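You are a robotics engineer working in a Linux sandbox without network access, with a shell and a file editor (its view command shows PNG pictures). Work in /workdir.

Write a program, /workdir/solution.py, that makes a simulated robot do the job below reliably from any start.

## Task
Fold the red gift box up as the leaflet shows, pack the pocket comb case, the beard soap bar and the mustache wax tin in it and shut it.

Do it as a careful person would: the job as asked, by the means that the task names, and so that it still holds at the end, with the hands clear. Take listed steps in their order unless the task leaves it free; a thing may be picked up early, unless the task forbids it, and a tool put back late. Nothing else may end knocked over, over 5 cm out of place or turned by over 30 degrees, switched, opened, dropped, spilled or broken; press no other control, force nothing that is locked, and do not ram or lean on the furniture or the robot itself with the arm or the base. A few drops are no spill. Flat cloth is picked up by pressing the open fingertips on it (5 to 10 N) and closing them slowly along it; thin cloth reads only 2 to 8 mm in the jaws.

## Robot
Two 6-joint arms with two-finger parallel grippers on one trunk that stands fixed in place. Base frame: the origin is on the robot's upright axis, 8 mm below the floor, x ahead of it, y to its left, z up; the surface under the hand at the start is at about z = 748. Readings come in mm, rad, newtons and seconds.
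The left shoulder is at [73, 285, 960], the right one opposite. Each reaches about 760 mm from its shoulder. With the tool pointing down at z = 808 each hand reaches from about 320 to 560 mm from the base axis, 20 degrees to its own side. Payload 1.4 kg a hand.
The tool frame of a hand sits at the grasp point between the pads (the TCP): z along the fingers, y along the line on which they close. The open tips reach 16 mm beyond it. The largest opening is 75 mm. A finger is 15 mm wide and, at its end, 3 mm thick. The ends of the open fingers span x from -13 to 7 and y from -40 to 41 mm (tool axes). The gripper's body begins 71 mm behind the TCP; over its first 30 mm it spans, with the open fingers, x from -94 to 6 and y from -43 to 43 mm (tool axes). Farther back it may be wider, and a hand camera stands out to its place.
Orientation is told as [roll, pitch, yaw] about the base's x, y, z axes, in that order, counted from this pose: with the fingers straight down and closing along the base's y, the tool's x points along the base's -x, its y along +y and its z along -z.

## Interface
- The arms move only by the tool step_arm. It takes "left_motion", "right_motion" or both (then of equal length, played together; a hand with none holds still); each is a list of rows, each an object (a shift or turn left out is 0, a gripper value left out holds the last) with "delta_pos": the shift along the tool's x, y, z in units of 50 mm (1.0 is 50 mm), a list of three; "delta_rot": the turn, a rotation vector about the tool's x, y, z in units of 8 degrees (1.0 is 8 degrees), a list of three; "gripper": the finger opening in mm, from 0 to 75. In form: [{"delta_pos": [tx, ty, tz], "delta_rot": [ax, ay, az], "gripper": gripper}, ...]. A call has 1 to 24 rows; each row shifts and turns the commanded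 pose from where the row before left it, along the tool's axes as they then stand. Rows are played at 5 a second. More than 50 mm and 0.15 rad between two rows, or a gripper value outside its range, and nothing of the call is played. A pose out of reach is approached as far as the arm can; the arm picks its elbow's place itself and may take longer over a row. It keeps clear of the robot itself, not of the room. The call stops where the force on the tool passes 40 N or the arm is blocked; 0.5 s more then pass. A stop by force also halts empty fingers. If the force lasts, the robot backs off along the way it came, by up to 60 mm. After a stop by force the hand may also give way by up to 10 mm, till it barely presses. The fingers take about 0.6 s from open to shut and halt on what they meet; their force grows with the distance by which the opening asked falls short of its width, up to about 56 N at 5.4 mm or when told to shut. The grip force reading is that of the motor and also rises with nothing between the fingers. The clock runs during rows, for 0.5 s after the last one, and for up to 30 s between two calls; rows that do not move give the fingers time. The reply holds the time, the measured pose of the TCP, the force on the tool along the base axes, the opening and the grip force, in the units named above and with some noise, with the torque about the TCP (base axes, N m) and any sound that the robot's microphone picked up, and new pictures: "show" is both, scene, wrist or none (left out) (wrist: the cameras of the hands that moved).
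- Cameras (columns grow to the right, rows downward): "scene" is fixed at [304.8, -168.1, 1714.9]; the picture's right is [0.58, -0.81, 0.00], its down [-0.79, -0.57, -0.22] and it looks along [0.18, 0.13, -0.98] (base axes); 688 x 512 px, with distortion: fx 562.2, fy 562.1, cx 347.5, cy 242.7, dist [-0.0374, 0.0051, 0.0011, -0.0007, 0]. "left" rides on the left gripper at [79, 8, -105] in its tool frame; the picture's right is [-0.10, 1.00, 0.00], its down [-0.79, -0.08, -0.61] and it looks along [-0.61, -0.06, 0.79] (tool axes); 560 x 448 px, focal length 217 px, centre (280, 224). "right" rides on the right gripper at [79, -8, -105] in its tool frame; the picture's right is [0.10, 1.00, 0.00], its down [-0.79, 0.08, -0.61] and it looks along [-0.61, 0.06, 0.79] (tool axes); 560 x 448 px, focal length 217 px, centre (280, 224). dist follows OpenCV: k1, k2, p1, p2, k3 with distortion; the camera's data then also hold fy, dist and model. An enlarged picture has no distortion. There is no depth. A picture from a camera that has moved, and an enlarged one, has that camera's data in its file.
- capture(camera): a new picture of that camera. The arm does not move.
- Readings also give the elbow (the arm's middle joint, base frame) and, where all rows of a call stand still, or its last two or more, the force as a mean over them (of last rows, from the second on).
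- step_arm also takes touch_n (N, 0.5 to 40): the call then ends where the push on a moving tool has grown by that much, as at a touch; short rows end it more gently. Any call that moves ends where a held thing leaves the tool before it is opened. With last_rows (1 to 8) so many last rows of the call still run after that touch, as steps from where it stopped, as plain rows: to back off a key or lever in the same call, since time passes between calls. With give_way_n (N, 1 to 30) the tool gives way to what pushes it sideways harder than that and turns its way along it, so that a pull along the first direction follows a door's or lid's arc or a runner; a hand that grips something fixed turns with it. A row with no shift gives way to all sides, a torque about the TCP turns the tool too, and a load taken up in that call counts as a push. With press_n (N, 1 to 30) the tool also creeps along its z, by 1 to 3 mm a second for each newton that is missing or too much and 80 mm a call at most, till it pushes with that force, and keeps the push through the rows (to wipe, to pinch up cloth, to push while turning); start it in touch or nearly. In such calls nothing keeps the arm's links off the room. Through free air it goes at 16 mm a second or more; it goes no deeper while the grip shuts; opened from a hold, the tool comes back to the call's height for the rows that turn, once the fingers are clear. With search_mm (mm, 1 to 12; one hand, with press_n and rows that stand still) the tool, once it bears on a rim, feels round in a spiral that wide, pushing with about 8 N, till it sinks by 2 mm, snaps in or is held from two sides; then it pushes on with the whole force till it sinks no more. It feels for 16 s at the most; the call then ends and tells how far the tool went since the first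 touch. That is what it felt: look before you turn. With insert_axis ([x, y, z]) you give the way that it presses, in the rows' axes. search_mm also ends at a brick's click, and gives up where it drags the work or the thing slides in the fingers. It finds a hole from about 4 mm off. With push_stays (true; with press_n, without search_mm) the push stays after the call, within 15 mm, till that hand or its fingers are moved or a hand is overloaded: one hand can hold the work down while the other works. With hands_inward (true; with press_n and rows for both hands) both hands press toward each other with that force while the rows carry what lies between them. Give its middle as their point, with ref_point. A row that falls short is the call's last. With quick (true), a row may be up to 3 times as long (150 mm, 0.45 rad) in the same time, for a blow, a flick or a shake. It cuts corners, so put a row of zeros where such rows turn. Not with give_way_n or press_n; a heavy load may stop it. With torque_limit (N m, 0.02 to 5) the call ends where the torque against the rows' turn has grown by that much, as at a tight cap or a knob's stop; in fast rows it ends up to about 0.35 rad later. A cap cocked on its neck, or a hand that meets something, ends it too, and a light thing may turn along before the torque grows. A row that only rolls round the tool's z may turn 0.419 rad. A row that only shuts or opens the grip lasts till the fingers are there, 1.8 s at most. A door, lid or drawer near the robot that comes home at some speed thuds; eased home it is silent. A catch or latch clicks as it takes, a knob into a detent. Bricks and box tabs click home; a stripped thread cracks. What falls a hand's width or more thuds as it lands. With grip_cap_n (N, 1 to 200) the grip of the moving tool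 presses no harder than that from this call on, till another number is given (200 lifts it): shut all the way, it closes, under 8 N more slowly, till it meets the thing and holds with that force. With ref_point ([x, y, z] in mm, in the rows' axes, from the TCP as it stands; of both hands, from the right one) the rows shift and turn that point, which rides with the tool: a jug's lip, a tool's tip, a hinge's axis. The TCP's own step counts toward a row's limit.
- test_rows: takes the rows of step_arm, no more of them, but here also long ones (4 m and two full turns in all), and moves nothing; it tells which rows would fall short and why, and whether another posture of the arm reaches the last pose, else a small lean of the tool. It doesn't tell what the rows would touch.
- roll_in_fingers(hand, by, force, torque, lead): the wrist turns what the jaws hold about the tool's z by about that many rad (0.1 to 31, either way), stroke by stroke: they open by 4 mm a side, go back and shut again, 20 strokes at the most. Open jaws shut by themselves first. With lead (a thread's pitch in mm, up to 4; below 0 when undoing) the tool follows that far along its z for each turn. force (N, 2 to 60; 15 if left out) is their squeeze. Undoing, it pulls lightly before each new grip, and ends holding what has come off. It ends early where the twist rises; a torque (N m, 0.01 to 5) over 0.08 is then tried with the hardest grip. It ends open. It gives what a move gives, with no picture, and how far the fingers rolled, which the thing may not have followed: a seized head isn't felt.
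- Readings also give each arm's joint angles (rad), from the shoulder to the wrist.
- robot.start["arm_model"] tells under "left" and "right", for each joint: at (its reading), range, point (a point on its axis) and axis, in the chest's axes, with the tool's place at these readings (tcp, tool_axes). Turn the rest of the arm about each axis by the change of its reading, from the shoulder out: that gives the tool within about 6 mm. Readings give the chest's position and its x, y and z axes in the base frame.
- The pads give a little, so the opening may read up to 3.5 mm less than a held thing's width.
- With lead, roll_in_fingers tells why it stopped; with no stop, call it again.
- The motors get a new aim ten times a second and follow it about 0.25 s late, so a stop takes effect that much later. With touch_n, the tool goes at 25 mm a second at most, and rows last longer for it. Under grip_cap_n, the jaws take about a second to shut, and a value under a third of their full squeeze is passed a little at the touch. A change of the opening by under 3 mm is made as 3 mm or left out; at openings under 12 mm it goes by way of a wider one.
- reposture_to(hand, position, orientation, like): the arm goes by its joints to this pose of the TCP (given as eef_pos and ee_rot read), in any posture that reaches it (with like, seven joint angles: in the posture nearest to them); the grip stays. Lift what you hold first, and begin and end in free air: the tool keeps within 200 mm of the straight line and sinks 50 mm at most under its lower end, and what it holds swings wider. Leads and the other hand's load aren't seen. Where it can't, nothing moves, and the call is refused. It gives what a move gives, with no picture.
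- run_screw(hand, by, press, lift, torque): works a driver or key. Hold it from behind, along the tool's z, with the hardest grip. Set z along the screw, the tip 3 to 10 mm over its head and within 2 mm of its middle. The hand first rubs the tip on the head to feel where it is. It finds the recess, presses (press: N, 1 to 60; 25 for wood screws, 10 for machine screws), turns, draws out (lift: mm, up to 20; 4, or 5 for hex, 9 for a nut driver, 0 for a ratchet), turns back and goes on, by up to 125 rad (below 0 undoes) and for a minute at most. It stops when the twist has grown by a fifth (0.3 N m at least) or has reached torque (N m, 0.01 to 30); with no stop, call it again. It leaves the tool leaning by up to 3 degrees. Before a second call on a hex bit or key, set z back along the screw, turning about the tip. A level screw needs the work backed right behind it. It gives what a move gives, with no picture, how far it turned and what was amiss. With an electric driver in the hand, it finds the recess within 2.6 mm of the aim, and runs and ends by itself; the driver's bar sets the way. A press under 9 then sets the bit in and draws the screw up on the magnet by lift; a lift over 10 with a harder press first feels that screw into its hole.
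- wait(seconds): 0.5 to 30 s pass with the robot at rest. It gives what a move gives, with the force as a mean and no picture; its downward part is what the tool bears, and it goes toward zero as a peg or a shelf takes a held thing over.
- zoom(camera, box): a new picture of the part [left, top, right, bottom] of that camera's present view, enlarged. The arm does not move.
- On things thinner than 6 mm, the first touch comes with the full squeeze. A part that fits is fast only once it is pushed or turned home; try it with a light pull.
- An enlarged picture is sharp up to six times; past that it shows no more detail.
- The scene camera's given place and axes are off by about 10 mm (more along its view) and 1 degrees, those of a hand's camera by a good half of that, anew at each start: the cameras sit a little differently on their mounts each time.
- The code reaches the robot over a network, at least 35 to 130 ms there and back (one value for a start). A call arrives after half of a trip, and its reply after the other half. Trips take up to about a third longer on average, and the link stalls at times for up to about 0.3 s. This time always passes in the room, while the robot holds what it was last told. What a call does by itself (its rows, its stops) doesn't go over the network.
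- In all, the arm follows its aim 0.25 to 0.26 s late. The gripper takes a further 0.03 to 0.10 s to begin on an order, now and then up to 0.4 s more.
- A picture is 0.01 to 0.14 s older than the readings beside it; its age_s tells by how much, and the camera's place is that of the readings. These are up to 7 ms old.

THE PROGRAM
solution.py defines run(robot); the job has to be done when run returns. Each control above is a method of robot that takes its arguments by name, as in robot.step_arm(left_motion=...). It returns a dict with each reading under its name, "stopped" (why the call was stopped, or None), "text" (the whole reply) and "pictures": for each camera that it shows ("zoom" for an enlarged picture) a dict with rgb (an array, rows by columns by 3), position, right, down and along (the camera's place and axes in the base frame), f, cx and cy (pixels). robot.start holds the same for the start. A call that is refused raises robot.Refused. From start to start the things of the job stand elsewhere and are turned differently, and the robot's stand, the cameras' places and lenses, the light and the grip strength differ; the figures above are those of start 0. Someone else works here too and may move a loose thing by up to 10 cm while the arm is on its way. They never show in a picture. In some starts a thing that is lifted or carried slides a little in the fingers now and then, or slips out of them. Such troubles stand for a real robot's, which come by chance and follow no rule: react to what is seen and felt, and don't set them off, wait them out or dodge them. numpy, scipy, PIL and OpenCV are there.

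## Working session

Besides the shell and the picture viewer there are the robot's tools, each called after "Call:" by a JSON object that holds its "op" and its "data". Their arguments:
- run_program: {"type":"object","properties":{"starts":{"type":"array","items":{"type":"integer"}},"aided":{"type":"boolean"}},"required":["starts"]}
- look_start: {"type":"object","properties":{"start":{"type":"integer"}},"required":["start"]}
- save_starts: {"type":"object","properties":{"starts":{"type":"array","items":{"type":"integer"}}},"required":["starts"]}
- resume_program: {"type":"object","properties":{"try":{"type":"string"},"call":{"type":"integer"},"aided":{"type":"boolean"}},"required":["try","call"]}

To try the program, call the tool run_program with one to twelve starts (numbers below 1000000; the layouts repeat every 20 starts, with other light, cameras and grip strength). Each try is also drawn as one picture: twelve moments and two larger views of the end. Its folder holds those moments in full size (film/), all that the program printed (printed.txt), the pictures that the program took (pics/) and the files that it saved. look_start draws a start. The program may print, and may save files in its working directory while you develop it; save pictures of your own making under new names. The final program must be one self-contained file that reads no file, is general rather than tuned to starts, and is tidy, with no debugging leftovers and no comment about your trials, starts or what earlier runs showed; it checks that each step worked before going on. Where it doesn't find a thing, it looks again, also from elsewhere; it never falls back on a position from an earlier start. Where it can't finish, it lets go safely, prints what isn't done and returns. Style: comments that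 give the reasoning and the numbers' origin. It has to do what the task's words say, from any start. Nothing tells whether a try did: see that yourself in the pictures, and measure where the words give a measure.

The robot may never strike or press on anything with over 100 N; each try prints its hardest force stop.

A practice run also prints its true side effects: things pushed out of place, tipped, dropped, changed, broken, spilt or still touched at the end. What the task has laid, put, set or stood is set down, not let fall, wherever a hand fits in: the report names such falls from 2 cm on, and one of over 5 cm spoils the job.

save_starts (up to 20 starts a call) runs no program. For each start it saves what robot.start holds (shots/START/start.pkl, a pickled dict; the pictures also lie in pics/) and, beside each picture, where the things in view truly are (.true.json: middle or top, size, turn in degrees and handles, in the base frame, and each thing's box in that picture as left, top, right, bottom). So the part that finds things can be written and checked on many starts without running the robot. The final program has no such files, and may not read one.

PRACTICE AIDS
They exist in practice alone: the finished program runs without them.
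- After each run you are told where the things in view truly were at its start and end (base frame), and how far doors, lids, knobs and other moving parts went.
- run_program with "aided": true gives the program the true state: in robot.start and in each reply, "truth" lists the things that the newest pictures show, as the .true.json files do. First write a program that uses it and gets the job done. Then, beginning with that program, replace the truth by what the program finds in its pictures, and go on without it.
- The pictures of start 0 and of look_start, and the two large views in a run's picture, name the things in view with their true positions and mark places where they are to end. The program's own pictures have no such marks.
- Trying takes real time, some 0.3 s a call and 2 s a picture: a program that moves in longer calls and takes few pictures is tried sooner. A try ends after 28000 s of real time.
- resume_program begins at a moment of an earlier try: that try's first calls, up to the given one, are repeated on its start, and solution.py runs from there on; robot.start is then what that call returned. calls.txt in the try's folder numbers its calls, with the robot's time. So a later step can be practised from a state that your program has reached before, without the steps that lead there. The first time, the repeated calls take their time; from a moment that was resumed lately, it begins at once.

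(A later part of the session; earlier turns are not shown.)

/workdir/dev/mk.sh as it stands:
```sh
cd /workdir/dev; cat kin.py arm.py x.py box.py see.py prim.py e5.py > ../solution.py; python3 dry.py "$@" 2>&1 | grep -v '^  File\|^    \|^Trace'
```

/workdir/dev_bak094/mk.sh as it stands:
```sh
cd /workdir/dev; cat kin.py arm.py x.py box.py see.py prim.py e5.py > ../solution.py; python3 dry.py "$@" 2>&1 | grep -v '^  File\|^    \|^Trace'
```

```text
truly, at the end (base frame, mm): red gift box middle [392.0, 3.0, 750.0], turned -96.0 degrees; pocket comb case middle [372.0, -10.0, 759.0], turned -99.0 degrees; red gift box inside top [396.0, 3.0, 751.0], turned -96.0 degrees; beard soap bar middle [419.0, -28.0, 760.0], turned -95.0 degrees; mustache wax tin middle [292.0, 377.0, 758.0], turned 29.0 degrees; red gift box right lid wing middle [439.0, -104.0, 864.0], turned to 0.4 degrees (shut 90.0, open 0.0); red gift box left lid wing middle [461.0, 98.0, 864.0], turned to -0.3 degrees (shut 90.0, open 0.0); red gift box left wall top middle [401.0, 89.0, 808.0], turned to 93.1 degrees (shut 90.0, open 0.0); red gift box right wall top middle [383.0, -83.0, 808.0], turned to 88.0 degrees (shut 90.0, open 0.0); red gift box left front ear middle [370.0, 92.0, 778.0], turned to 89.5 degrees (shut 90.0, open 0.0); red gift box left outer wall middle [401.0, 91.0, 779.0], turned to 89.6 degrees (shut 90.0, open 0.0); red gift box right outer wall middle [383.0, -85.0, 779.0], turned to 89.6 degrees (shut 90.0, open 0.0); red gift box left inner wall middle [401.0, 87.0, 779.0], turned to 87.2 degrees (shut 90.0, open 0.0); red gift box right inner wall middle [383.0, -80.0, 780.0], turned to 92.4 degrees (shut 90.0, open 0.0); red gift box right back ear middle [414.0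, -86.0, 778.0], turned to 89.5 degrees (shut 90.0, open 0.0); red gift box left back ear middle [433.0, 85.0, 778.0], turned to 89.5 degrees (shut 90.0, open 0.0)
truly, parts that move: red gift box right inner wall turns from 90 (shut) to 0 (open) degrees: 0 at the start, -0.5 to 108.4 on the way, 92.4 at the end; red gift box right wall top turns from 90 (shut) to 0 (open) degrees: 0 at the start, -0.5 to 103.3 on the way, 88 at the end; red gift box right outer wall turns from 90 (shut) to 0 (open) degrees: -0 at the start, -1.3 to 90.5 on the way, 89.6 at the end; red gift box right back ear turns from 90 (shut) to 0 (open) degrees: 0 at the start, -31.4 to 157.6 on the way, 89.5 at the end; red gift box right front ear turns from 90 (shut) to 0 (open) degrees: -0 at the start, -34.8 to 157.2 on the way, 89.5 at the end; red gift box left front ear turns from 90 (shut) to 0 (open) degrees: -0 at the start, -33 to 159.5 on the way, 89.5 at the end; red gift box left outer wall turns from 90 (shut) to 0 (open) degrees: -0 at the start, -0 to 90.5 on the way, 89.6 at the end; red gift box front wall turns from 90 (shut) to 0 (open) degrees: 0 at the start, 0 to 154.2 on the way, 89.4 at the end

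start 35: the program ran to its end; ended at 1937 s after 1157 calls; force stops 0; side effects: none; picture: runs/118_start35/film.png
truly, at the start (base frame, mm): red gift box middle [421.0, 48.0, 747.0], turned 8.0 degrees; pocket comb case middle [533.0, -148.0, 754.0], turned 154.0 degrees; red gift box inside top [420.0, 52.0, 748.0], turned 8.0 degrees; beard soap bar middle [408.0, -253.0, 755.0], turned -169.0 degrees; mustache wax tin middle [220.0, 203.0, 755.0], turned 91.0 degrees; red gift box left back ear middle [300.0, 115.0, 747.0], turned to 0.0 degrees (shut 90.0, open 0.0); red gift box left outer wall middle [304.0, 32.0, 747.0], turned to -0.0 degrees (shut 90.0, open 0.0); red gift box left lid wing middle [296.0, 203.0, 747.0], turned to 0.0 degrees (shut 90.0, open 0.0); red gift box left wall top middle [273.0, 27.0, 747.0], turned to 0.0 degrees (shut 90.0, open 0.0); red gift box back wall middle [409.0, 132.0, 747.0], turned to -0.0 degrees (shut 90.0, open 0.0); red gift box left inner wall middle [243.0, 23.0, 747.0], turned to 0.0 degrees (shut 90.0, open 0.0); red gift box lid middle [397.0, 215.0, 747.0], turned to -0.0 degrees (shut 90.0, open 0.0); red gift box left front ear middle [323.0, -50.0, 747.0], turned to -0.0 degrees (shut 90.0, open 0.0); red gift box tuck flap middle [386.0, 295.0, 747.0], turned to -0.0 degrees (shut 90.0, open 0.0); red gift box front wall middle [433.0, -36.0, 747.0], turned to 0.0 degrees (shut 90.0, open 0.0); red gift box right back ear middle [519.0, 146.0, 747.0], turned to 0.0 degrees (shut 90.0, open 0.0)
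truly, at the end (base frame, mm): red gift box middle [392.0, -6.0, 747.0], turned -90.0 degrees; pocket comb case middle [359.0, -12.0, 756.0], turned -87.0 degrees; red gift box inside top [396.0, -6.0, 748.0], turned -90.0 degrees; red gift box right wall top middle [393.0, -93.0, 805.0], turned to 90.1 degrees (shut 90.0, open 0.0); red gift box left wall top middle [392.0, 80.0, 805.0], turned to 95.3 degrees (shut 90.0, open 0.0); red gift box right front ear middle [361.0, -93.0, 775.0], turned to 89.5 degrees (shut 90.0, open 0.0); red gift box left outer wall middle [392.0, 82.0, 776.0], turned to 89.6 degrees (shut 90.0, open 0.0); red gift box right outer wall middle [393.0, -95.0, 776.0], turned to 89.6 degrees (shut 90.0, open 0.0); red gift box left inner wall middle [392.0, 77.0, 776.0], turned to 84.0 degrees (shut 90.0, open 0.0); red gift box left lid wing middle [391.0, 72.0, 781.0], turned to 93.7 degrees (shut 90.0, open 0.0); red gift box right lid wing middle [392.0, -85.0, 781.0], turned to 94.8 degrees (shut 90.0, open 0.0); red gift box right back ear middle [423.0, -92.0, 774.0], turned to 89.5 degrees (shut 90.0, open 0.0); red gift box left back ear middle [423.0, 80.0, 774.0], turned to 90.0 degrees (shut 90.0, open 0.0); red gift box lid middle [392.0, -6.0, 803.0], turned to 91.0 degrees (shut 90.0, open 0.0); red gift box front wall middle [336.0, -7.0, 775.0], turned to 89.2 degrees (shut 90.0, open 0.0); red gift box tuck flap middle [338.0, -7.0, 775.0], turned to 88.6 degrees (shut 90.0, open 0.0)
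truly, parts that move: red gift box left back ear turns from 90 (shut) to 0 (open) degrees: 0 at the start, -30.2 to 162 on the way, 90 at the end; red gift box left outer wall turns from 90 (shut) to 0 (open) degrees: -0 at the start, -0.1 to 90.5 on the way, 89.6 at the end; red gift box left lid wing turns from 90 (shut) to 0 (open) degrees: 0 at the start, -0.2 to 160.1 on the way, 93.7 at the end; red gift box left wall top turns from 90 (shut) to 0 (open) degrees: 0 at the start, -1 to 96.1 on the way, 95.3 at the end; red gift box back wall turns from 90 (shut) to 0 (open) degrees: -0 at the start, -0.1 to 153.4 on the way, 91.2 at the end; red gift box left inner wall turns from 90 (shut) to 0 (open) degrees: 0 at the start, 0 to 110.7 on the way, 84 at the end; red gift box lid turns from 90 (shut) to 0 (open) degrees: -0 at the start, -4.4 to 91 on the way, 91 at the end; red gift box left front ear turns from 90 (shut) to 0 (open) degrees: -0 at the start, -27.6 to 158.6 on the way, 89.7 at the end

start 36: the program ran to its end; ended at 1819 s after 1052 calls; force stops 0; side effects: none; picture: runs/118_start36/film.png
truly, at the start (base frame, mm): red gift box middle [409.0, -161.0, 742.0], turned -93.0 degrees; pocket comb case middle [537.0, -378.0, 749.0], turned -38.0 degrees; red gift box inside top [413.0, -161.0, 743.0], turned -93.0 degrees; beard soap bar middle [374.0, -323.0, 753.0], turned -62.0 degrees; mustache wax tin middle [380.0, 244.0, 750.0], turned -89.0 degrees; red gift box right front ear middle [320.0, -266.0, 742.0], turned to -0.0 degrees (shut 90.0, open 0.0); red gift box front wall middle [325.0, -156.0, 742.0], turned to 0.0 degrees (shut 90.0, open 0.0); red gift box right outer wall middle [403.0,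 -278.0, 742.0], turned to -0.0 degrees (shut 90.0, open 0.0); red gift box left front ear middle [332.0, -46.0, 742.0], turned to -0.0 degrees (shut 90.0, open 0.0); red gift box right wall top middle [401.0, -309.0, 742.0], turned to 0.0 degrees (shut 90.0, open 0.0); red gift box right inner wall middle [399.0, -340.0, 742.0], turned to 0.0 degrees (shut 90.0, open 0.0); red gift box left inner wall middle [419.0, 19.0, 742.0], turned to 0.0 degrees (shut 90.0, open 0.0); red gift box left wall top middle [417.0, -12.0, 742.0], turned to 0.0 degrees (shut 90.0, open 0.0); red gift box left outer wall middle [416.0, -43.0, 742.0], turned to -0.0 degrees (shut 90.0, open 0.0); red gift box right back ear middle [486.0, -275.0, 742.0], turned to -0.0 degrees (shut 90.0, open 0.0); red gift box back wall middle [494.0, -165.0, 742.0], turned to -0.0 degrees (shut 90.0, open 0.0)
truly, at the end (base frame, mm): red gift box middle [393.0, -2.0, 742.0], turned -91.0 degrees; pocket comb case middle [358.0, -10.0, 751.0], turned 87.0 degrees; red gift box inside top [397.0, -2.0, 743.0], turned -91.0 degrees; mustache wax tin middle [417.0, 43.0, 752.0], turned 1.0 degrees; red gift box right lid wing middle [389.0, -79.0, 819.0], turned to 98.7 degrees (shut 90.0, open 0.0); red gift box right wall top middle [392.0, -88.0, 800.0], turned to 88.0 degrees (shut 90.0, open 0.0); red gift box left lid wing middle [391.0, 75.0, 819.0], turned to 98.4 degrees (shut 90.0, open 0.0); red gift box left wall top middle [394.0, 84.0, 800.0], turned to 95.7 degrees (shut 90.0, open 0.0); red gift box right outer wall middle [392.0, -90.0, 771.0], turned to 89.6 degrees (shut 90.0, open 0.0); red gift box left front ear middle [363.0, 85.0, 769.0], turned to 89.5 degrees (shut 90.0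, open 0.0); red gift box left outer wall middle [394.0, 87.0, 771.0], turned to 89.6 degrees (shut 90.0, open 0.0); red gift box right back ear middle [422.0, -88.0, 769.0], turned to 89.5 degrees (shut 90.0, open 0.0); red gift box left inner wall middle [394.0, 82.0, 771.0], turned to 83.9 degrees (shut 90.0, open 0.0); red gift box left back ear middle [425.0, 84.0, 769.0], turned to 89.5 degrees (shut 90.0, open 0.0); red gift box tuck flap middle [339.0, -1.0, 856.0], turned to 67.6 degrees (shut 90.0, open 0.0); red gift box lid middle [405.0, -2.0, 834.0], turned to 50.4 degrees (shut 90.0, open 0.0)
truly, parts that move: red gift box right front ear turns from 90 (shut) to 0 (open) degrees: -0 at the start, -30.5 to 158 on the way, 89.5 at the end; red gift box front wall turns from 90 (shut) to 0 (open) degrees: 0 at the start, 0 to 153.1 on the way, 90.8 at the end; red gift box right outer wall turns from 90 (shut) to 0 (open) degrees: -0 at the start, -0.2 to 90.5 on the way, 89.6 at the end; red gift box left front ear turns from 90 (shut) to 0 (open) degrees: -0 at the start, -28 to 158.2 on the way, 89.5 at the end; red gift box right wall top turns from 90 (shut) to 0 (open) degrees: 0 at the start, -0.6 to 98.9 on the way, 88 at the end; red gift box right inner wall turns from 90 (shut) to 0 (open) degrees: 0 at the start, -0.4 to 110 on the way, 91.8 at the end; red gift box left inner wall turns from 90 (shut) to 0 (open) degrees: 0 at the start, 0 to 99.8 on the way, 83.9 at the end; red gift box left wall top turns from 90 (shut) to 0 (open) degrees: 0 at the start, -0.6 to 100.8 on the way, 95.7 at the end

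start 37: the program ran to its end; ended at 2270 s after 1173 calls; force stops 0; side effects: none; picture: runs/118_start37/film.png
truly, at the start (base frame, mm): red gift box middle [336.0, 39.0, 741.0], turned -112.0 degrees; pocket comb case middle [525.0, -216.0, 748.0], turned 118.0 degrees; red gift box inside top [340.0, 38.0, 742.0], turned -112.0 degrees; beard soap bar middle [420.0, -346.0, 749.0], turned 29.0 degrees; mustache wax tin middle [486.0, 344.0, 749.0], turned 87.0 degrees; red gift box left front ear middle [300.0, 173.0, 741.0], turned to -0.0 degrees (shut 90.0, open 0.0); red gift box front wall middle [257.0, 71.0, 741.0], turned to 0.0 degrees (shut 90.0, open 0.0); red gift box left outer wall middle [380.0, 148.0, 741.0], turned to -0.0 degrees (shut 90.0, open 0.0); red gift box left wall top middle [392.0, 177.0, 741.0], turned to 0.0 degrees (shut 90.0, open 0.0); red gift box right inner wall middle [268.0, -127.0, 741.0], turned to 0.0 degrees (shut 90.0, open 0.0); red gift box left inner wall middle [403.0, 206.0, 741.0], turned to 0.0 degrees (shut 90.0, open 0.0); red gift box right wall top middle [280.0, -99.0, 741.0], turned to 0.0 degrees (shut 90.0, open 0.0); red gift box left back ear middle [455.0, 110.0, 741.0], turned to 0.0 degrees (shut 90.0, open 0.0); red gift box right outer wall middle [292.0, -70.0, 741.0], turned to -0.0 degrees (shut 90.0, open 0.0); red gift box back wall middle [415.0, 7.0, 741.0], turned to -0.0 degrees (shut 90.0, open 0.0); red gift box right back ear middle [372.0, -95.0, 741.0], turned to 0.0 degrees (shut 90.0, open 0.0)
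truly, at the end (base frame, mm): red gift box middle [427.0, -4.0, 741.0], turned -99.0 degrees; pocket comb case middle [399.0, -11.0, 750.0], turned -104.0 degrees; red gift box inside top [431.0, -5.0, 742.0], turned -99.0 degrees; mustache wax tin middle [458.0, 37.0, 751.0], turned 139.0 degrees; red gift box right lid wing middle [412.0, -80.0, 817.0], turned to 97.3 degrees (shut 90.0, open 0.0); red gift box right wall top middle [413.0, -89.0, 799.0], turned to 86.9 degrees (shut 90.0, open 0.0); red gift box right outer wall middle [413.0, -92.0, 770.0], turned to 89.6 degrees (shut 90.0, open 0.0); red gift box left lid wing middle [436.0, 72.0, 817.0], turned to 98.7 degrees (shut 90.0, open 0.0); red gift box left wall top middle [440.0, 81.0, 799.0], turned to 93.8 degrees (shut 90.0, open 0.0); red gift box left front ear middle [410.0, 86.0, 768.0], turned to 89.5 degrees (shut 90.0, open 0.0); red gift box right back ear middle [443.0, -94.0, 768.0], turned to 89.5 degrees (shut 90.0, open 0.0); red gift box left outer wall middle [441.0, 83.0, 770.0], turned to 89.6 degrees (shut 90.0, open 0.0); red gift box left inner wall middle [440.0, 78.0, 770.0], turned to 85.4 degrees (shut 90.0, open 0.0); red gift box tuck flap middle [374.0, 4.0, 854.0], turned to 67.5 degrees (shut 90.0, open 0.0); red gift box left back ear middle [471.0, 76.0, 768.0], turned to 89.5 degrees (shut 90.0, open 0.0); red gift box lid middle [438.0, -6.0, 833.0], turned to 50.5 degrees (shut 90.0, open 0.0)
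truly, parts that move: red gift box left front ear turns from 90 (shut) to 0 (open) degrees: -0 at the start, -28.9 to 156.3 on the way, 89.5 at the end; red gift box front wall turns from 90 (shut) to 0 (open) degrees: 0 at the start, 0 to 153.4 on the way, 90.8 at the end; red gift box left outer wall turns from 90 (shut) to 0 (open) degrees: -0 at the start, -0.3 to 90.5 on the way, 89.6 at the end; red gift box left wall top turns from 90 (shut) to 0 (open) degrees: 0 at the start, -1.5 to 95 on the way, 93.8 at the end; red gift box right inner wall turns from 90 (shut) to 0 (open) degrees: 0 at the start, 0 to 106.5 on the way, 92.3 at the end; red gift box left inner wall turns from 90 (shut) to 0 (open) degrees: 0 at the start, 0 to 108.1 on the way, 85.4 at the end; red gift box right wall top turns from 90 (shut) to 0 (open) degrees: 0 at the start, -1.1 to 91.5 on the way, 86.9 at the end; red gift box left back ear turns from 90 (shut) to 0 (open) degrees: 0 at the start, -27.7 to 159 on the way, 89.5 at the end

start 39: the program ran to its end; ended at 1751 s after 1035 calls; force stops 0; side effects: none; picture: runs/118_start39/film.png
truly, at the start (base frame, mm): red gift box middle [467.0, -38.0, 743.0], turned -26.0 degrees; pocket comb case middle [472.0, -350.0, 750.0], turned 34.0 degrees; red gift box inside top [468.0, -34.0, 744.0], turned -26.0 degrees; beard soap bar middle [339.0, -330.0, 751.0], turned -79.0 degrees; mustache wax tin middle [354.0, 196.0, 751.0], turned -78.0 degrees; red gift box left inner wall middle [305.0, 41.0, 743.0], turned to 0.0 degrees (shut 90.0, open 0.0); red gift box left wall top middle [333.0, 28.0, 743.0], turned to 0.0 degrees (shut 90.0, open 0.0); red gift box left outer wall middle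 [361.0, 14.0, 743.0], turned to -0.0 degrees (shut 90.0, open 0.0); red gift box left front ear middle [331.0, -64.0, 743.0], turned to -0.0 degrees (shut 90.0, open 0.0); red gift box left back ear middle [404.0, 86.0, 743.0], turned to 0.0 degrees (shut 90.0, open 0.0); red gift box left lid wing middle [450.0, 160.0, 743.0], turned to 0.0 degrees (shut 90.0, open 0.0); red gift box front wall middle [429.0, -114.0, 743.0], turned to 0.0 degrees (shut 90.0, open 0.0); red gift box back wall middle [504.0, 39.0, 743.0], turned to -0.0 degrees (shut 90.0, open 0.0); red gift box right front ear middle [529.0, -161.0, 743.0], turned to -0.0 degrees (shut 90.0, open 0.0); red gift box lid middle [541.0, 114.0, 743.0], turned to -0.0 degrees (shut 90.0, open 0.0); red gift box right outer wall middle [572.0, -89.0, 743.0], turned to -0.0 degrees (shut 90.0, open 0.0)
truly, at the end (base frame, mm): red gift box middle [391.0, -8.0, 743.0], turned -88.0 degrees; red gift box inside top [395.0, -8.0, 744.0], turned -88.0 degrees; mustache wax tin middle [413.0, 38.0, 753.0], turned -17.0 degrees; red gift box right wall top middle [394.0, -95.0, 801.0], turned to 87.8 degrees (shut 90.0, open 0.0); red gift box left wall top middle [388.0, 78.0, 801.0], turned to 95.5 degrees (shut 90.0, open 0.0); red gift box right front ear middle [362.0, -95.0, 771.0], turned to 89.5 degrees (shut 90.0, open 0.0); red gift box right outer wall middle [394.0, -97.0, 772.0], turned to 89.6 degrees (shut 90.0, open 0.0); red gift box left front ear middle [357.0, 77.0, 771.0], turned to 89.5 degrees (shut 90.0, open 0.0); red gift box right inner wall middle [393.0, -92.0, 773.0], turned to 92.1 degrees (shut 90.0, open 0.0); red gift box right lid wing middle [392.0, -86.0, 777.0], turned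 to 95.8 degrees (shut 90.0, open 0.0); red gift box left outer wall middle [388.0, 80.0, 772.0], turned to 89.6 degrees (shut 90.0, open 0.0); red gift box left inner wall middle [389.0, 75.0, 772.0], turned to 84.5 degrees (shut 90.0, open 0.0); red gift box left lid wing middle [388.0, 70.0, 777.0], turned to 93.6 degrees (shut 90.0, open 0.0); red gift box left back ear middle [419.0, 79.0, 770.0], turned to 89.5 degrees (shut 90.0, open 0.0); red gift box lid middle [391.0, -8.0, 799.0], turned to 90.9 degrees (shut 90.0, open 0.0); red gift box front wall middle [335.0, -10.0, 772.0], turned to 89.2 degrees (shut 90.0, open 0.0)
truly, parts that move: red gift box left inner wall turns from 90 (shut) to 0 (open) degrees: 0 at the start, 0 to 107.7 on the way, 84.5 at the end; red gift box left wall top turns from 90 (shut) to 0 (open) degrees: 0 at the start, -0.4 to 100.4 on the way, 95.5 at the end; red gift box left outer wall turns from 90 (shut) to 0 (open) degrees: -0 at the start, -0.4 to 90.5 on the way, 89.6 at the end; red gift box left front ear turns from 90 (shut) to 0 (open) degrees: -0 at the start, -27.5 to 159.5 on the way, 89.5 at the end; red gift box left back ear turns from 90 (shut) to 0 (open) degrees: 0 at the start, -27.6 to 159.8 on the way, 89.5 at the end; red gift box left lid wing turns from 90 (shut) to 0 (open) degrees: 0 at the start, -0.3 to 158.2 on the way, 93.6 at the end; red gift box front wall turns from 90 (shut) to 0 (open) degrees: 0 at the start, 0 to 152.7 on the way, 89.2 at the end; red gift box back wall turns from 90 (shut) to 0 (open) degrees: -0 at the start, -0 to 152.3 on the way, 91.2 at the end
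```

```bash
cd /workdir/src; cat > res.sh <<'EOF'
# sh res.sh 118 : outcome of each try, troubles, and repeated actions
for d in /workdir/runs/$1_*; do echo "== ${d##*start} $(grep -E '^(DONE|FAILED|CRASH)' $d/o.txt | cut -c1-120) $(grep -E '^-- ' $d/o.txt | tail -1) | $(grep -E '^[0-9]+ [a-z]' $d/o.txt | awk '{print $2 (length($3)==1?$3:"")}' | uniq -c | awk '$1>1 && ($2!="drag" || $1>3){printf "%sx%s ",$2,$1}')"
grep -vE '^([0-9]+ |--|cal|real|DONE|FAILED|  in |  find err)|heard: click, click' $d/o.txt | cut -c1-130 | uniq | head -6
grep -q DONE $d/o.txt || grep -E '^[0-9]+ ' $d/o.txt | tail -${2:-4} | cut -c1-130; done
EOF
sh res.sh 118
```

```text
== 20 DONE -- shut_lid 1208 | latch_sidelx2 
== 21 DONE -- shut_lid 1206 | 
== 24 DONE -- shut_lid 1042 | packwx2 
pack the wax tin: the wax tin is no longer where it was
== 28 FAILED 1023 Failure('could not fold the lid') ['shut_lid:2006', 'bend:1902', 'until:1885'] -- fold_flaps 919 | packcx2 tuck_inrx3 
pack the comb case: the comb case had to be drawn within reach
944 lower_lid r sh0.70 l=50 tk=66
970 tuck_in r mv[ 1  6 -1] sh0.68 l=51 tk=66
997 tuck_in r mv[ 1  5 -2] sh0.67 l=52 tk=65
1023 tuck_in r mv[ 1  5 -2] sh0.67 l=53 tk=65
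== 30 FAILED 1324 Failure('could not fold the lid') ['shut_lid:2006', 'bend:1902', 'until:1885'] -- fold_flaps 1185 | put_asidecx3 tuck_inrx3 
1243 lower_lid r sh0.68 l=50 tk=67
1270 tuck_in r mv[ 0  6 -4] sh0.69 l=51 tk=68
1298 tuck_in r mv[ 0  5 -1] sh0.68 l=52 tk=68
1324 tuck_in r sh0.67 l=53 tk=68
== 33 FAILED 886 Failure('could not pack the wax tin') ['pack_things:1993', 'until:1885'] -- fold_right_side 737 | packwx6 
pack the wax tin: the left hand cannot reach [ 295. -608.  829.]
pack the wax tin: the left hand cannot reach [ 258. -604.  829.]
pack the wax tin: the left hand cannot reach [ 300. -607.  829.]
pack the wax tin: the left hand cannot reach [ 301. -607.  829.]
pack the wax tin: the left hand cannot reach [ 292. -607.  829.]
pack the wax tin: the left hand cannot reach [ 299. -608.  829.]
856 pack w sh0.69
866 pack w sh0.69
873 pack w sh0.69
880 pack w sh0.69
== 35 DONE -- shut_lid 1156 | put_asidewx2 latch_sidelx2 
move the wax tin aside: the wax tin had to be drawn within reach
== 36 FAILED 1051 Failure('could not fold the lid') ['shut_lid:2006', 'bend:1902', 'until:1885'] -- fold_flaps 939 | latch_sidelx2 tuck_inrx3 
967 lower_lid r mv[ 0 -3  0] sh0.71 Lw=107(98) l=52(48) tk=61
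995 tuck_in r mv[-1  3  0] sh0.67 Lw=90(98) l=53 Rw=90(99) tk=61
1023 tuck_in r mv[ 0  3 -1] sh0.68 Lw=90(98) l=54 Rw=90(99) tk=62
1051 tuck_in r sh0.69 Lw=90(98) l=54 Rw=90(99) tk=63
== 37 FAILED 1172 Failure('could not fold the lid') ['shut_lid:2006', 'bend:1902', 'until:1885'] -- fold_flaps 1055 | tuck_inrx3 
1085 lower_lid r l=50 tk=65
1112 tuck_in r mv[ 1  6 -3] Lw=90(99) l=52 tk=65
1142 tuck_in r mv[ 1  6 -3] Lw=90(99) l=53 tk=65
1172 tuck_in r mv[ 1  6 -3] sh0.70 Lw=90(99) l=53 tk=65
== 39 DONE -- shut_lid 1034 | packsx2 
  !! 65 put_aside:18 stopped in row 7 (right hand): the held thing left the tool
move the comb case aside: stopped in row 7 (right hand): the held thing left the tool; the commanded pose is now the measured one
  !! 815 pack:7 stopped in row 13 (right hand): the held thing left the tool
pack the soap bar: stopped in row 13 (right hand): the held thing left the tool; the commanded pose is now the measured one
```

```bash
cd /workdir/src; ls; wc -l p*.py; cat mk.sh; cat res.sh
```

```text
dev.py
dry.py
e.py
ed.py
ev.py
lv.py
mg.py
mk.sh
p1_base.py
p2_arm.py
p3_box.py
p4a_see.py
p4b_measure.py
p4c_things.py
p5_bench.py
p6_fold.py
p7_pack.py
p8_job.py
res.sh
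sim.py
st.py
t.py
tm.py
tt.py
x.py
   125 p1_base.py
   248 p2_arm.py
   144 p3_box.py
   248 p4a_see.py
   165 p4b_measure.py
    62 p4c_things.py
   207 p5_bench.py
   416 p6_fold.py
   226 p7_pack.py
   183 p8_job.py
  2024 total
# sh mk.sh [python lines appended]  -> dev build;  FINAL=1 sh mk.sh -> final build
cd /workdir/src; cat p[0-9]*.py > ../solution.py
[ -n "$FINAL" ] || { cat dev.py >> ../solution.py; echo "$*" >> ../solution.py; }
python3 -m py_compile ../solution.py
# sh res.sh 118 : outcome of each try, troubles, and repeated actions
for d in /workdir/runs/$1_*; do echo "== ${d##*start} $(grep -E '^(DONE|FAILED|CRASH)' $d/o.txt | cut -c1-120) $(grep -E '^-- ' $d/o.txt | tail -1) | $(grep -E '^[0-9]+ [a-z]' $d/o.txt | awk '{print $2 (length($3)==1?$3:"")}' | uniq -c | awk '$1>1 && ($2!="drag" || $1>3){printf "%sx%s ",$2,$1}')"
grep -vE '^([0-9]+ |--|cal|real|DONE|FAILED|  in |  find err)|heard: click, click' $d/o.txt | cut -c1-130 | uniq | head -6
grep -q DONE $d/o.txt || grep -E '^[0-9]+ ' $d/o.txt | tail -${2:-4} | cut -c1-130; done
```

```bash
cd /workdir/src; cat p1_base.py p2_arm.py p3_box.py
```

```text
"""Fold the red mailer box from its flat blank, pack three things in it and shut it.

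The order is the leaflet's: long walls up, ears in, side walls up and rolled over the ears,
then (with the things inside) the lid's wings and tuck flap, and the lid.

Three facts shape the method:
 * Card springs back, so every crease is bent well past its final angle and held there.
 * The box is light and slides at under 1 N, so one hand holds it while the other folds.
 * The arms are soft and misread their own pose, so they are first calibrated against the
   blank, and forces are made by aiming beyond the contact by what the joints will give.

After each step the hands draw back, the fold angles are measured in three cameras, and the
step is repeated if it fell short.  Units are mm, degrees and newtons; joint angles are in rad.
"""
import re
from collections import namedtuple
from contextlib import suppress
from functools import lru_cache

import cv2
import numpy as np
from numpy.linalg import inv, norm
from scipy.optimize import least_squares
from scipy.spatial import ConvexHull, cKDTree
from scipy.spatial.transform import Rotation

HANDS = ('left', 'right')
OTHER = {'left': 'right', 'right': 'left'}


class Trouble(Exception):
    """A step did not go as planned and may be tried again."""


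class Failure(Exception):
    """The job cannot be finished."""


# ---------------------------------------------------------------------------- geometry

def rotv(vector):
    """Rotation matrix of a rotation vector (rad)."""
    return cv2.Rodrigues(np.array(vector, float))[0]


def logr(R):
    """Rotation vector (rad) of a rotation matrix."""
    sine = np.array([R[2, 1] - R[1, 2], R[0, 2] - R[2, 0], R[1, 0] - R[0, 1]]) / 2
    cosine = (np.trace(R) - 1) / 2
    if cosine < -.99:
        return Rotation.from_matrix(R).as_rotvec()
    return sine / np.sinc(np.arctan2(norm(sine), cosine) / np.pi)


def rx(angle):
    return rotv([np.radians(angle), 0, 0])


def ry(angle):
    return rotv([0, np.radians(angle), 0])


def rz(angle):
    return rotv([0, 0, np.radians(angle)])


def cos_sin(angle):
    return np.cos(np.radians(angle)), np.sin(np.radians(angle))


def unit(v):
    return v / (norm(v, axis=-1, keepdims=True) + 1e-9)


def pose(R=np.eye(3), p=(0, 0, 0)):
    T = np.eye(4)
    T[:3, :3], T[:3, 3] = R, p
    return T


def shift(x, y, z):
    return pose(p=(x, y, z))


def level(x, y, z, yaw):
    return pose(rz(yaw), (x, y, z))


def yaw_of(T):
    return np.degrees(np.arctan2(T[1, 0], T[0, 0]))


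def apply(T, points):
    return np.asarray(points, float) @ T[:3, :3].T + T[:3, 3]


def nudge(T, step):
    """T moved along and turned about its own axes by step = (3 x mm, 3 x degrees)."""
    return T @ pose(rotv(np.radians(step[3:])), step[:3])


def apart(A, B):
    """Distance (mm) and angle (rad) between two poses."""
    return norm(B[:3, 3] - A[:3, 3]), norm(logr(A[:3, :3].T @ B[:3, :3]))


def alike(A, B, distance, angle):
    return np.less(apart(A, B), (distance, angle)).all()


def between(A, B, part):
    turn = logr(A[:3, :3].T @ B[:3, :3])
    return pose(A[:3, :3] @ rotv(part * turn), A[:3, 3] + part * (B[:3, 3] - A[:3, 3]))


def within(outline, point):
    """How far a point lies inside an outline; below 0 outside it."""
    return cv2.pointPolygonTest(np.float32(outline), (float(point[0]), float(point[1])), True)


def nearest_rotation(M):
    u, _, vt = np.linalg.svd(M)
    return u @ vt


# ---------------------------------------------------------------------------- the arms

DOWN = np.diag([-1., 1., -1.])      # the tool's axes at zero roll, pitch and yaw
TIP = shift(-1, 0, 15.5)            # from the TCP to the middle of the fingertips
MOTORS = [0, 1, 3, 4, 5, 6]         # the third of the seven joint readings is always zero

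# What kind of joints these are, from the shoulder to the wrist.
STIFFNESS = np.array([80, 80, 80, 10, 10, 10.])         # of the servos, N m / rad
LAG = np.radians([.2, .8, .6, .42, .4, .38])            # friction: a motor stops short by this
SAG = np.radians([0, .05, .14, .4, .45, 0])             # bending behind the motor, per N m
HANG = np.radians([0, 0, 0, .1, .12, .15])              # slack taken up by gravity
PLAY = np.radians([.18, .06, .04, .04, .04, .02])       # slack taken up by the last motion
MASSES = (1.47, .98, .47, .4, .6)                       # kg: upper arm to gripper

Waypoint = namedtuple('Waypoint', 'q force jaws')       # joints, push on the world, opening


def read_pose(reply, hand):
    R = Rotation.from_euler('xyz', reply[hand + '_ee_rot']).as_matrix()
    return pose(R @ DOWN, reply[hand + '_eef_pos'])


class Chain:
    """The nominal kinematics of one arm, by which the robot reads and commands its tool."""

    def __init__(self, model, chest):
        self.home = np.array(model['at'])[MOTORS]
        self.limits = np.array(model['range'])[MOTORS]
        self.points = np.array(model['point'])[MOTORS] + chest
        self.axes = unit(np.array(model['axis'])[MOTORS])
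        self.tool = pose(nearest_rotation(np.transpose(model['tool_axes'])), model['tcp'] + chest)

    def frames(self, q):
        """The tool's pose, its Jacobian and a point on each joint's axis."""
        R, p, axes, points = np.eye(3), np.zeros(3), [], []
        for axis, point, angle in zip(self.axes, self.points, q - self.home):
            axes.append(R @ axis)
            points.append(R @ point + p)
            R = R @ rotv(axis * angle)
            p = points[-1] - R @ point
        T, axes, points = pose(R, p) @ self.tool, np.array(axes), np.array(points)
        return T, np.vstack([np.cross(axes, T[:3, 3] - points).T, axes.T]), points

    def forward(self, q):
        return self.frames(q)[0]

    def inverse(self, T, q, limits=None):
        """Joint angles near q that give the pose T.  At a joint's limit, the place is kept before the turn."""
        low, high = (self.limits if limits is None else limits).T
        weight = np.array([6, 6, 6, 200, 200, 200.])
        for _ in range(60):
            now, J, _ = self.frames(q)
            miss = weight * np.r_[T[:3, 3] - now[:3, 3], logr(T[:3, :3] @ now[:3, :3].T)]
            J = J * weight[:, None]
            step = np.linalg.solve(J.T @ J + 100 * np.eye(6), J.T @ miss)
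            J[:, np.where(step < 0, q <= low, q >= high)] = 0
            step = np.linalg.solve(J.T @ J + 100 * np.eye(6), J.T @ miss)
            if norm(step) < 2e-5:
                break
            q = np.clip(q + step * min(1, .4 / np.abs(step).max()), low, high)
        return q


class Arm:
    """One arm as it really is: where its fingertips are, and what to command to put them there."""

    def __init__(self, hand, start):
        self.hand = hand
        self.chain = Chain(start['arm_model'][hand], np.round(start['chest position']))
        self.offsets, self.base = np.zeros(6), np.eye(4)    # errors that the calibration finds
        self.mount = self.nominal_mount = None              # the hand camera, seen from the tip
        self.way = np.zeros(6)                              # the way each joint last moved, -1..1
        # Command minus reading, per joint, as a linear function of traits(); learnt in free air.
        self.lead = np.c_[np.zeros((6, 2)), LAG]
        self.lead_cov = np.tile(np.diag(np.radians([.5, .05, .12]) ** 2), (6, 1, 1))
        self.read(start)
        self.first_load = self.gravity(self.q)
        self.rest()

    def read(self, reply):
        self.reading = read_pose(reply, self.hand)
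        # The pose is read more finely than the joints, so the joints are taken from it.
        self.q = self.chain.inverse(self.reading, np.array(reply[self.hand + '_joint angles'])[MOTORS])
        self.width = reply[self.hand + '_gripper_width']

    def rest(self):
        """Take the measured state for the commanded one, as the robot does after a stop."""
        self.command, self.sent_jaws = self.reading, self.width
        self.goal = Waypoint(self.q, np.zeros(3), float(np.clip(self.width, 0, 75)))

    def gravity(self, q):
        T, J, points = self.chain.frames(q)
        centres = np.vstack([(points[1:5] + points[2:6]) / 2, apply(T, (-40, 0, -90))])
        torque = np.zeros(6)
        for n, (centre, mass) in enumerate(zip(centres, MASSES), 2):
            lever = centre - points[:n]
            torque[:n] += 9.81e-3 * mass * (J[4, :n] * lever[:, 0] - J[3, :n] * lever[:, 1])
        return torque

    def flex(self, q):
        load = self.gravity(q)
        return SAG * load + HANG * np.tanh(load / .05) - PLAY * self.way

    def traits(self, q):
        return np.c_[np.ones(6), (self.gravity(q) - self.first_load) * [1, 1, 1, 8, 8, 0], self.way]

    def learn(self, before):
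        """Kalman update of self.lead for the joints that have just moved freely."""
        traits = self.traits(self.q)
        surprise = self.chain.inverse(self.command, self.q) - self.q - (traits * self.lead).sum(1)
        for j, (f, cov) in enumerate(zip(traits, self.lead_cov)):
            if abs(self.q[j] - before[j]) > .012 and .9 < abs(self.way[j]) < 1.1:
                cov[0, 0] += np.radians(.05) ** 2
                gain = cov @ f / (f @ cov @ f + np.radians(.2) ** 2)
                self.lead[j] += gain * surprise[j]
                cov -= np.outer(gain, f @ cov)

    def tip(self, q=None):
        """True pose of the fingertips at the joint readings q (the present ones by default)."""
        q = self.q if q is None else q
        return self.base @ self.chain.forward(q + self.offsets + self.flex(q)) @ TIP

    def hides(self, q, camera, points):
        """The share of the points that the arm would hide from a camera; it is about 100 mm thick."""
        T, _, joints = self.chain.frames(q)
        beads = np.linspace(joints, [*joints[1:], T[:3, 3]], 8).reshape(-1, 1, 3) - camera[:3, 3]
        return (norm(np.cross(beads, unit(points - camera[:3, 3])), axis=2) < 50).any(0).mean()

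    def error(self):
        return (self.tip() - self.tip(self.goal.q))[:3, 3]

    def solve(self, T, near=None):
        """Joint readings at which the fingertips truly have the pose T."""
        near = self.chain.home * [1, 1, 1, 1, 1, 0] if near is None else near
        limits = self.chain.limits + self.offsets[:, None] + [.03, -.03]
        tool = inv(self.base) @ T @ inv(TIP)
        q = self.chain.inverse(tool, near + self.offsets, limits)
        if not alike(self.chain.forward(q), tool, 1.5, .1):
            raise Trouble(f'the {self.hand} hand cannot reach {np.round(T[:3, 3])}')
        return q - self.offsets - self.flex(q - self.offsets)

    def line(self, targets, step, turn):
        """Waypoints along straight lines through the (pose, force, jaws) targets."""
        path, (q, force, jaws), A = [], self.goal, self.tip(self.goal.q)
        for B, end_force, end_jaws in targets:
            end_jaws = jaws if end_jaws is None else end_jaws
            length, angle = apart(A, B)
            count = int(np.ceil(max(1, length / step, angle / turn, norm(end_force - force) / 3.01)))
            for part in np.arange(1, count + 1) / count:
                q = self.solve(between(A, B, part), q)
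                path.append(Waypoint(q, force + part * (end_force - force), jaws + part * (end_jaws - jaws)))
            A, force, jaws = B, end_force, end_jaws
        return path

    def arc(self, T, jaws):
        """Waypoints to the pose T that are straight in the joints, for large turns in free air."""
        end, count = self.solve(T), 1
        while True:
            joints = np.linspace(self.goal.q, end, count + 1)
            poses = [self.chain.forward(q) for q in joints]
            if all(alike(A, B, 38, .115) for A, B in zip(poses, poses[1:])):
                return [Waypoint(q, np.zeros(3), self.goal.jaws if jaws is None else jaws) for q in joints[1:]]
            count += 1 + count // 3

    def row(self, point, last):
        """The step_arm row that leads to a waypoint.  The joints are springs, so a force is made
        by commanding each of them past its place by the torque it needs over its stiffness."""
        change = point.q - self.goal.q
        self.way = self.way + (np.sign(change) - self.way) * np.minimum(1, np.abs(change) / .004)
        self.goal = point
        T, J, _ = self.chain.frames(point.q + self.offsets)
        force = self.base[:3, :3].T @ point.force
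        give = J.T @ np.r_[force, np.cross(TIP[2, 3] * T[:3, 2], force)] / 1000 / STIFFNESS
        T = self.chain.forward(point.q + (self.traits(point.q) * self.lead).sum(1) + give)
        length, angle = apart(self.command, T)
        T = between(self.command, T, 1 / max(1, length / 49, angle / .147))     # a row's limits
        delta, self.command = inv(self.command) @ T, T
        row = {'delta_pos': (delta[:3, 3] / 50).tolist(),
               'delta_rot': (logr(delta[:3, :3]) / np.radians(8)).tolist()}
        # The gripper does not make changes of under 3 mm well, so small ones are saved up.
        if abs(point.jaws - self.sent_jaws) >= 3 or (last and point.jaws != self.sent_jaws):
            self.sent_jaws = point.jaws
            row['gripper'] = float(np.clip(point.jaws, 0, 75))
        return row


class Rig:
    """Both arms: plays waypoints on the robot and deals with its stops."""

    def __init__(self, robot):
        self.robot = robot
        self.arms = {hand: Arm(hand, robot.start) for hand in HANDS}
        self.clicks = 0             # tabs heard clicking home
        self.carrying = None        # the held thing's name, and the aim at which it was picked up

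    def call(self, control, **arguments):
        try:
            reply = getattr(self.robot, control)(**arguments)
        except self.robot.Refused as refusal:
            raise Failure(f'the robot refused a call: {refusal}') from None
        for arm in self.arms.values():
            if arm.hand + '_eef_pos' in reply:
                arm.read(reply)
        self.clicks += ''.join(re.findall(r'heard:.*', reply.get('text', ''))).count('click')
        return reply

    def wait(self, seconds):
        self.call('wait', seconds=seconds)

    def play(self, paths, **options):
        """Play waypoints for one or both hands together; the shorter path waits at its end."""
        paths = {hand: path or [self.arms[hand].goal] for hand, path in paths.items()}
        done, total = 0, max(map(len, paths.values()))
        while done < total:
            numbers = range(done, min(total, done + 24))
            rows = {hand + '_motion': [self.arms[hand].row(path[min(n, len(path) - 1)], n >= len(path) - 1)
                                       for n in numbers] for hand, path in paths.items()}
            reply = self.call('step_arm', **rows, **options)
            stop = reply['stopped']
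            if stop and 'held thing' in stop and not self.carrying:
                # A flap sliding out from between the fingers ends the call too; that is harmless.
                for hand, arm in self.arms.items():
                    arm.command, arm.sent_jaws = arm.reading, arm.width
                    paths.setdefault(hand, [arm.goal])
                row = re.search(r'in row (\d+)', reply['text'])
                done += int(row[1]) if row else len(numbers)
                total = max(total, done + 1)
            elif stop or 'out of reach' in reply['text']:
                for hand in HANDS if stop else paths:
                    self.arms[hand].rest()
                raise Trouble(stop or 'a pose was out of reach')
            else:
                done += len(numbers)
        return reply

    def settle(self, hands):
        """Creep up to within 1 mm of the goal by leaning on the joints that friction holds back."""
        for _ in range(4):
            hands = [hand for hand in hands if norm(self.arms[hand].error()) > 1]
            if not hands:
                return
            for arm in map(self.arms.get, hands):
                short = arm.goal.q - arm.q
                way = np.where(arm.way * np.sign(short) > .5, arm.way + .7 * short / arm.lead[:, 2], .8 * np.sign(short))
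                arm.way = np.where(np.abs(short) < np.radians([.1, .15, .15, .2, .2, .4]), arm.way, np.clip(way, -3, 3))
            self.play({hand: [] for hand in hands})


# ---------------------------------------------------------------------------- the box
# Box frame: origin under the middle of the base, u to the right, v toward the lid, z up.
# The die cut is measured from enlarged pictures of the flat blank; the card is 2 mm thick.
# Only the right half is given.  A fold angle is 0 when flat and 90 in the finished box.

def symmetric(half):
    return half + [(-u, v) for u, v in half[::-1]]


Panel = namedtuple('Panel', 'parent hinge axis outline')
EAR = [(86, 58), (133.5, 58), (137.4, 62), (137.4, 96.3), (112.5, 110.3), (86, 112)]
WING = [(86.6, 116.8), (95.9, 120.9), (104.2, 127.1), (113, 136.6), (121.5, 148.5), (129.5, 162.1),
        (129.5, 201), (80, 218.6)]
TUCK = [(75.7, 223.7), (75.7, 253.5), (74.1, 261.9), (69.2, 269.2), (62.2, 273.9), (53.8, 275.6)]
PANELS = {
    'base': Panel(None, None, None, symmetric([(88.3, -56), (88.3, 56)])),
    'front': Panel('base', (0, -56), (-1, 0), symmetric([(3, -103), (7.6, -105.8), (10.8, -113.4),
                                                         (86, -113.4), (86, -56)])),
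    'back': Panel('base', (0, 56), (1, 0), symmetric([(86, 56), (86, 114.3)])),
    'lid': Panel('back', (0, 114.3), (1, 0), symmetric([(80, 114.3), (80, 223.7)])),
    'tuck': Panel('lid', (0, 223.7), (1, 0), symmetric(TUCK)),
    'front_ear': Panel('front', (86, 0), (0, -1), [(u, -v) for u, v in EAR[::-1]]),
    'back_ear': Panel('back', (86, 0), (0, -1), EAR),
    'outer': Panel('base', (88.3, 0), (0, -1), [(88.3, -56.7), (146.4, -56.7), (146.4, 56.7), (88.3, 56.7)]),
    'top': Panel('outer', (146.4, 0), (0, -1), [(146.4, -53.7), (151, -53.5), (151, 53.5), (146.4, 53.7)]),
    'inner': Panel('top', (151, 0), (0, -1), [(151, -53.5), (206.8, -50.7), (206.8, 50.7), (151, 53.5)]),
    'wing': Panel('lid', (80, 0), (0, -1), [(80, 116)] + WING),
}
MIDDLE = ('base', 'front', 'back', 'lid', 'tuck')       # the other panels come in pairs
OUTLINE = np.array(symmetric(
    [(10.8, -113.4), (86, -113.4)] + PANELS['front_ear'].outline[:-1]
    + [(133.5, -56.7), (146.4, -56.7), (146.4, -53.7), (206.8, -50.7), (206.8, 50.7), (146.4, 53.7),
       (146.4, 56.7), (133.5, 56.7)] + EAR[1:] + WING + [(80, 223.7)] + TUCK))


def crease(side, name):
    """The key under which the fold angle of a panel on that side is kept."""
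    return name if name in MIDDLE else f'{side} {name}'


@lru_cache(256)
def hinge(name, angle):
    R, pivot = rotv(np.array([*PANELS[name].axis, 0]) * np.radians(angle)), np.array([*PANELS[name].hinge, 1.])
    return pose(R, pivot - R @ pivot)


def panel(name, **angles):
    """The pose that takes points of a right-hand panel from the flat blank to the folded box."""
    parent = PANELS[name].parent
    return panel(parent, **angles) @ hinge(name, angles.get(name, 0)) if parent else np.eye(4)


SHEETS = [(side, name) for name in PANELS for side in HANDS if side == 'right' or name not in MIDDLE]
CREASES = [crease(*sheet) for sheet in SHEETS[1:]]
CORNERS = [np.array([(u, v, 1) for u, v in PANELS[name].outline]) for _, name in SHEETS]


def sheet_poses(folds):
    """The poses of all panels, left and right, for these fold angles."""
    angles = {side: {name: folds.get(crease(side, name), 0) for name in PANELS} for side in HANDS}
    return np.array([MIRROR[side] @ panel(name, **angles[side]) for side, name in SHEETS])


def sprung_back(angle):
    """What this card keeps of a bend that was held for six seconds or more."""
    return min(angle - 13.5, .65 * angle - 5)


# ---------------------------------------------------------------------------- hand poses
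# Every motion is written for the right hand on the right side of the box, in the box frame.
# The left hand makes the mirror image of it.

Aim = namedtuple('Aim', 'pose force jaws')
MIRROR = {'left': np.diag([-1., 1, 1, 1]), 'right': np.eye(4)}
SWAP_FINGERS = {'left': np.diag([1., -1, 1, 1]), 'right': np.eye(4)}


def facing(camera, lean=0, toward=None):
    """Fingers down with the camera at that azimuth (0 outward, 270 toward the robot); then the
    hand leans over toward an azimuth, by default the camera's."""
    c, s = cos_sin(camera if toward is None else toward)
    return rotv(np.radians(lean) * np.array([-s, c, 0])) @ rz(camera + 180) @ DOWN


def abreast(lean, rock=0, yaw=0):
    """Jaws closing along u; the hand rocks toward the robot and then leans outward."""
    return rz(yaw) @ ry(lean) @ rx(rock) @ facing(270)


def aim(point, R, force=(0, 0, 0), jaws=None, spot=(0, 0, 0)):
    """Put a spot of the hand (tool axes, from between the fingertips) on a point."""
    return Aim(pose(R, np.subtract(point, R @ spot)), np.array(force, float), jaws)


def beside(target, u=0, v=0, z=0):
    """The same aim some way off, pressing on nothing."""
    return Aim(shift(u, v, z) @ target.pose, np.zeros(3), target.jaws)


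def finger_points():
    """Points on one shut finger.  It is a wedge, straight on the camera's side (x = 7)."""
    depth, back, thickness = [0, 30, 57, 73], [-6, -33, -57, -90], [3, 10, 21, 29]
    return np.array([(x, y, -d) for d in range(0, 74, 3) for y in (d / 24, np.interp(d, depth, thickness))
                     for x in np.linspace(np.interp(d, depth, back), 7, 12)])


FINGER = finger_points()
FINGERS = np.vstack([FINGER, FINGER * (1, -1, 1)])


def against(name, angles, point, R, gap=0, push=0, fingers=FINGERS):
    """Shut fingers on the outside of a folded panel, their tip over a point of the blank.
    With a gap they hover that far off; without one they may push."""
    T, outline = panel(name, **angles), np.float32(PANELS[name].outline)
    local = fingers @ (T[:3, :3].T @ R).T + (*point, 0)
    depth = max(z for u, v, z in local.tolist() if cv2.pointPolygonTest(outline, (u, v), False) >= 0)
    return aim(apply(T, (*point, -depth - gap)), R, T[:3, 2] * push * (gap == 0), 0)


# ---------------------------------------------------------------------------- the things
# berth: the pose in which a thing first touches the base, in its hand's half of the box frame.
# The comb case ends along the front wall, the soap and the tin side by side behind it; that
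# leaves room for the lid's flaps.  leans: how the hand may lean when it grips, the best first.

Thing = namedtuple('Thing', 'hand colour size round leans berth')
THINGS = {
    'comb case': Thing('right', 'tan', (105, 34, 16), False, (10, 0, 20, 30, 40),
                       aim((12, -19, 2), rx(10), spot=(0, -17, 0)).pose),
    'soap bar': Thing('right', 'green', (72, 46, 19), False, (10, 0, 20, 30),
                      aim((28, 3, 2), rx(18), spot=(0, -23, 0)).pose),
    'wax tin': Thing('left', 'black', (51, 51, 18), True, (37,),
                     aim((14, 19, 2), ry(-13) @ rz(270), spot=(0, -25, 0)).pose),
}


def thing_outline(name):
    """Points round the foot of a thing, in its own frame."""
    thing = THINGS[name]
    ring = np.array([(*cos_sin(angle), 0) for angle in np.arange(0, 360, 22.5)])
    if not thing.round:
        ring /= np.abs(ring).max(1, keepdims=True)
    return ring * thing.size / 2
```

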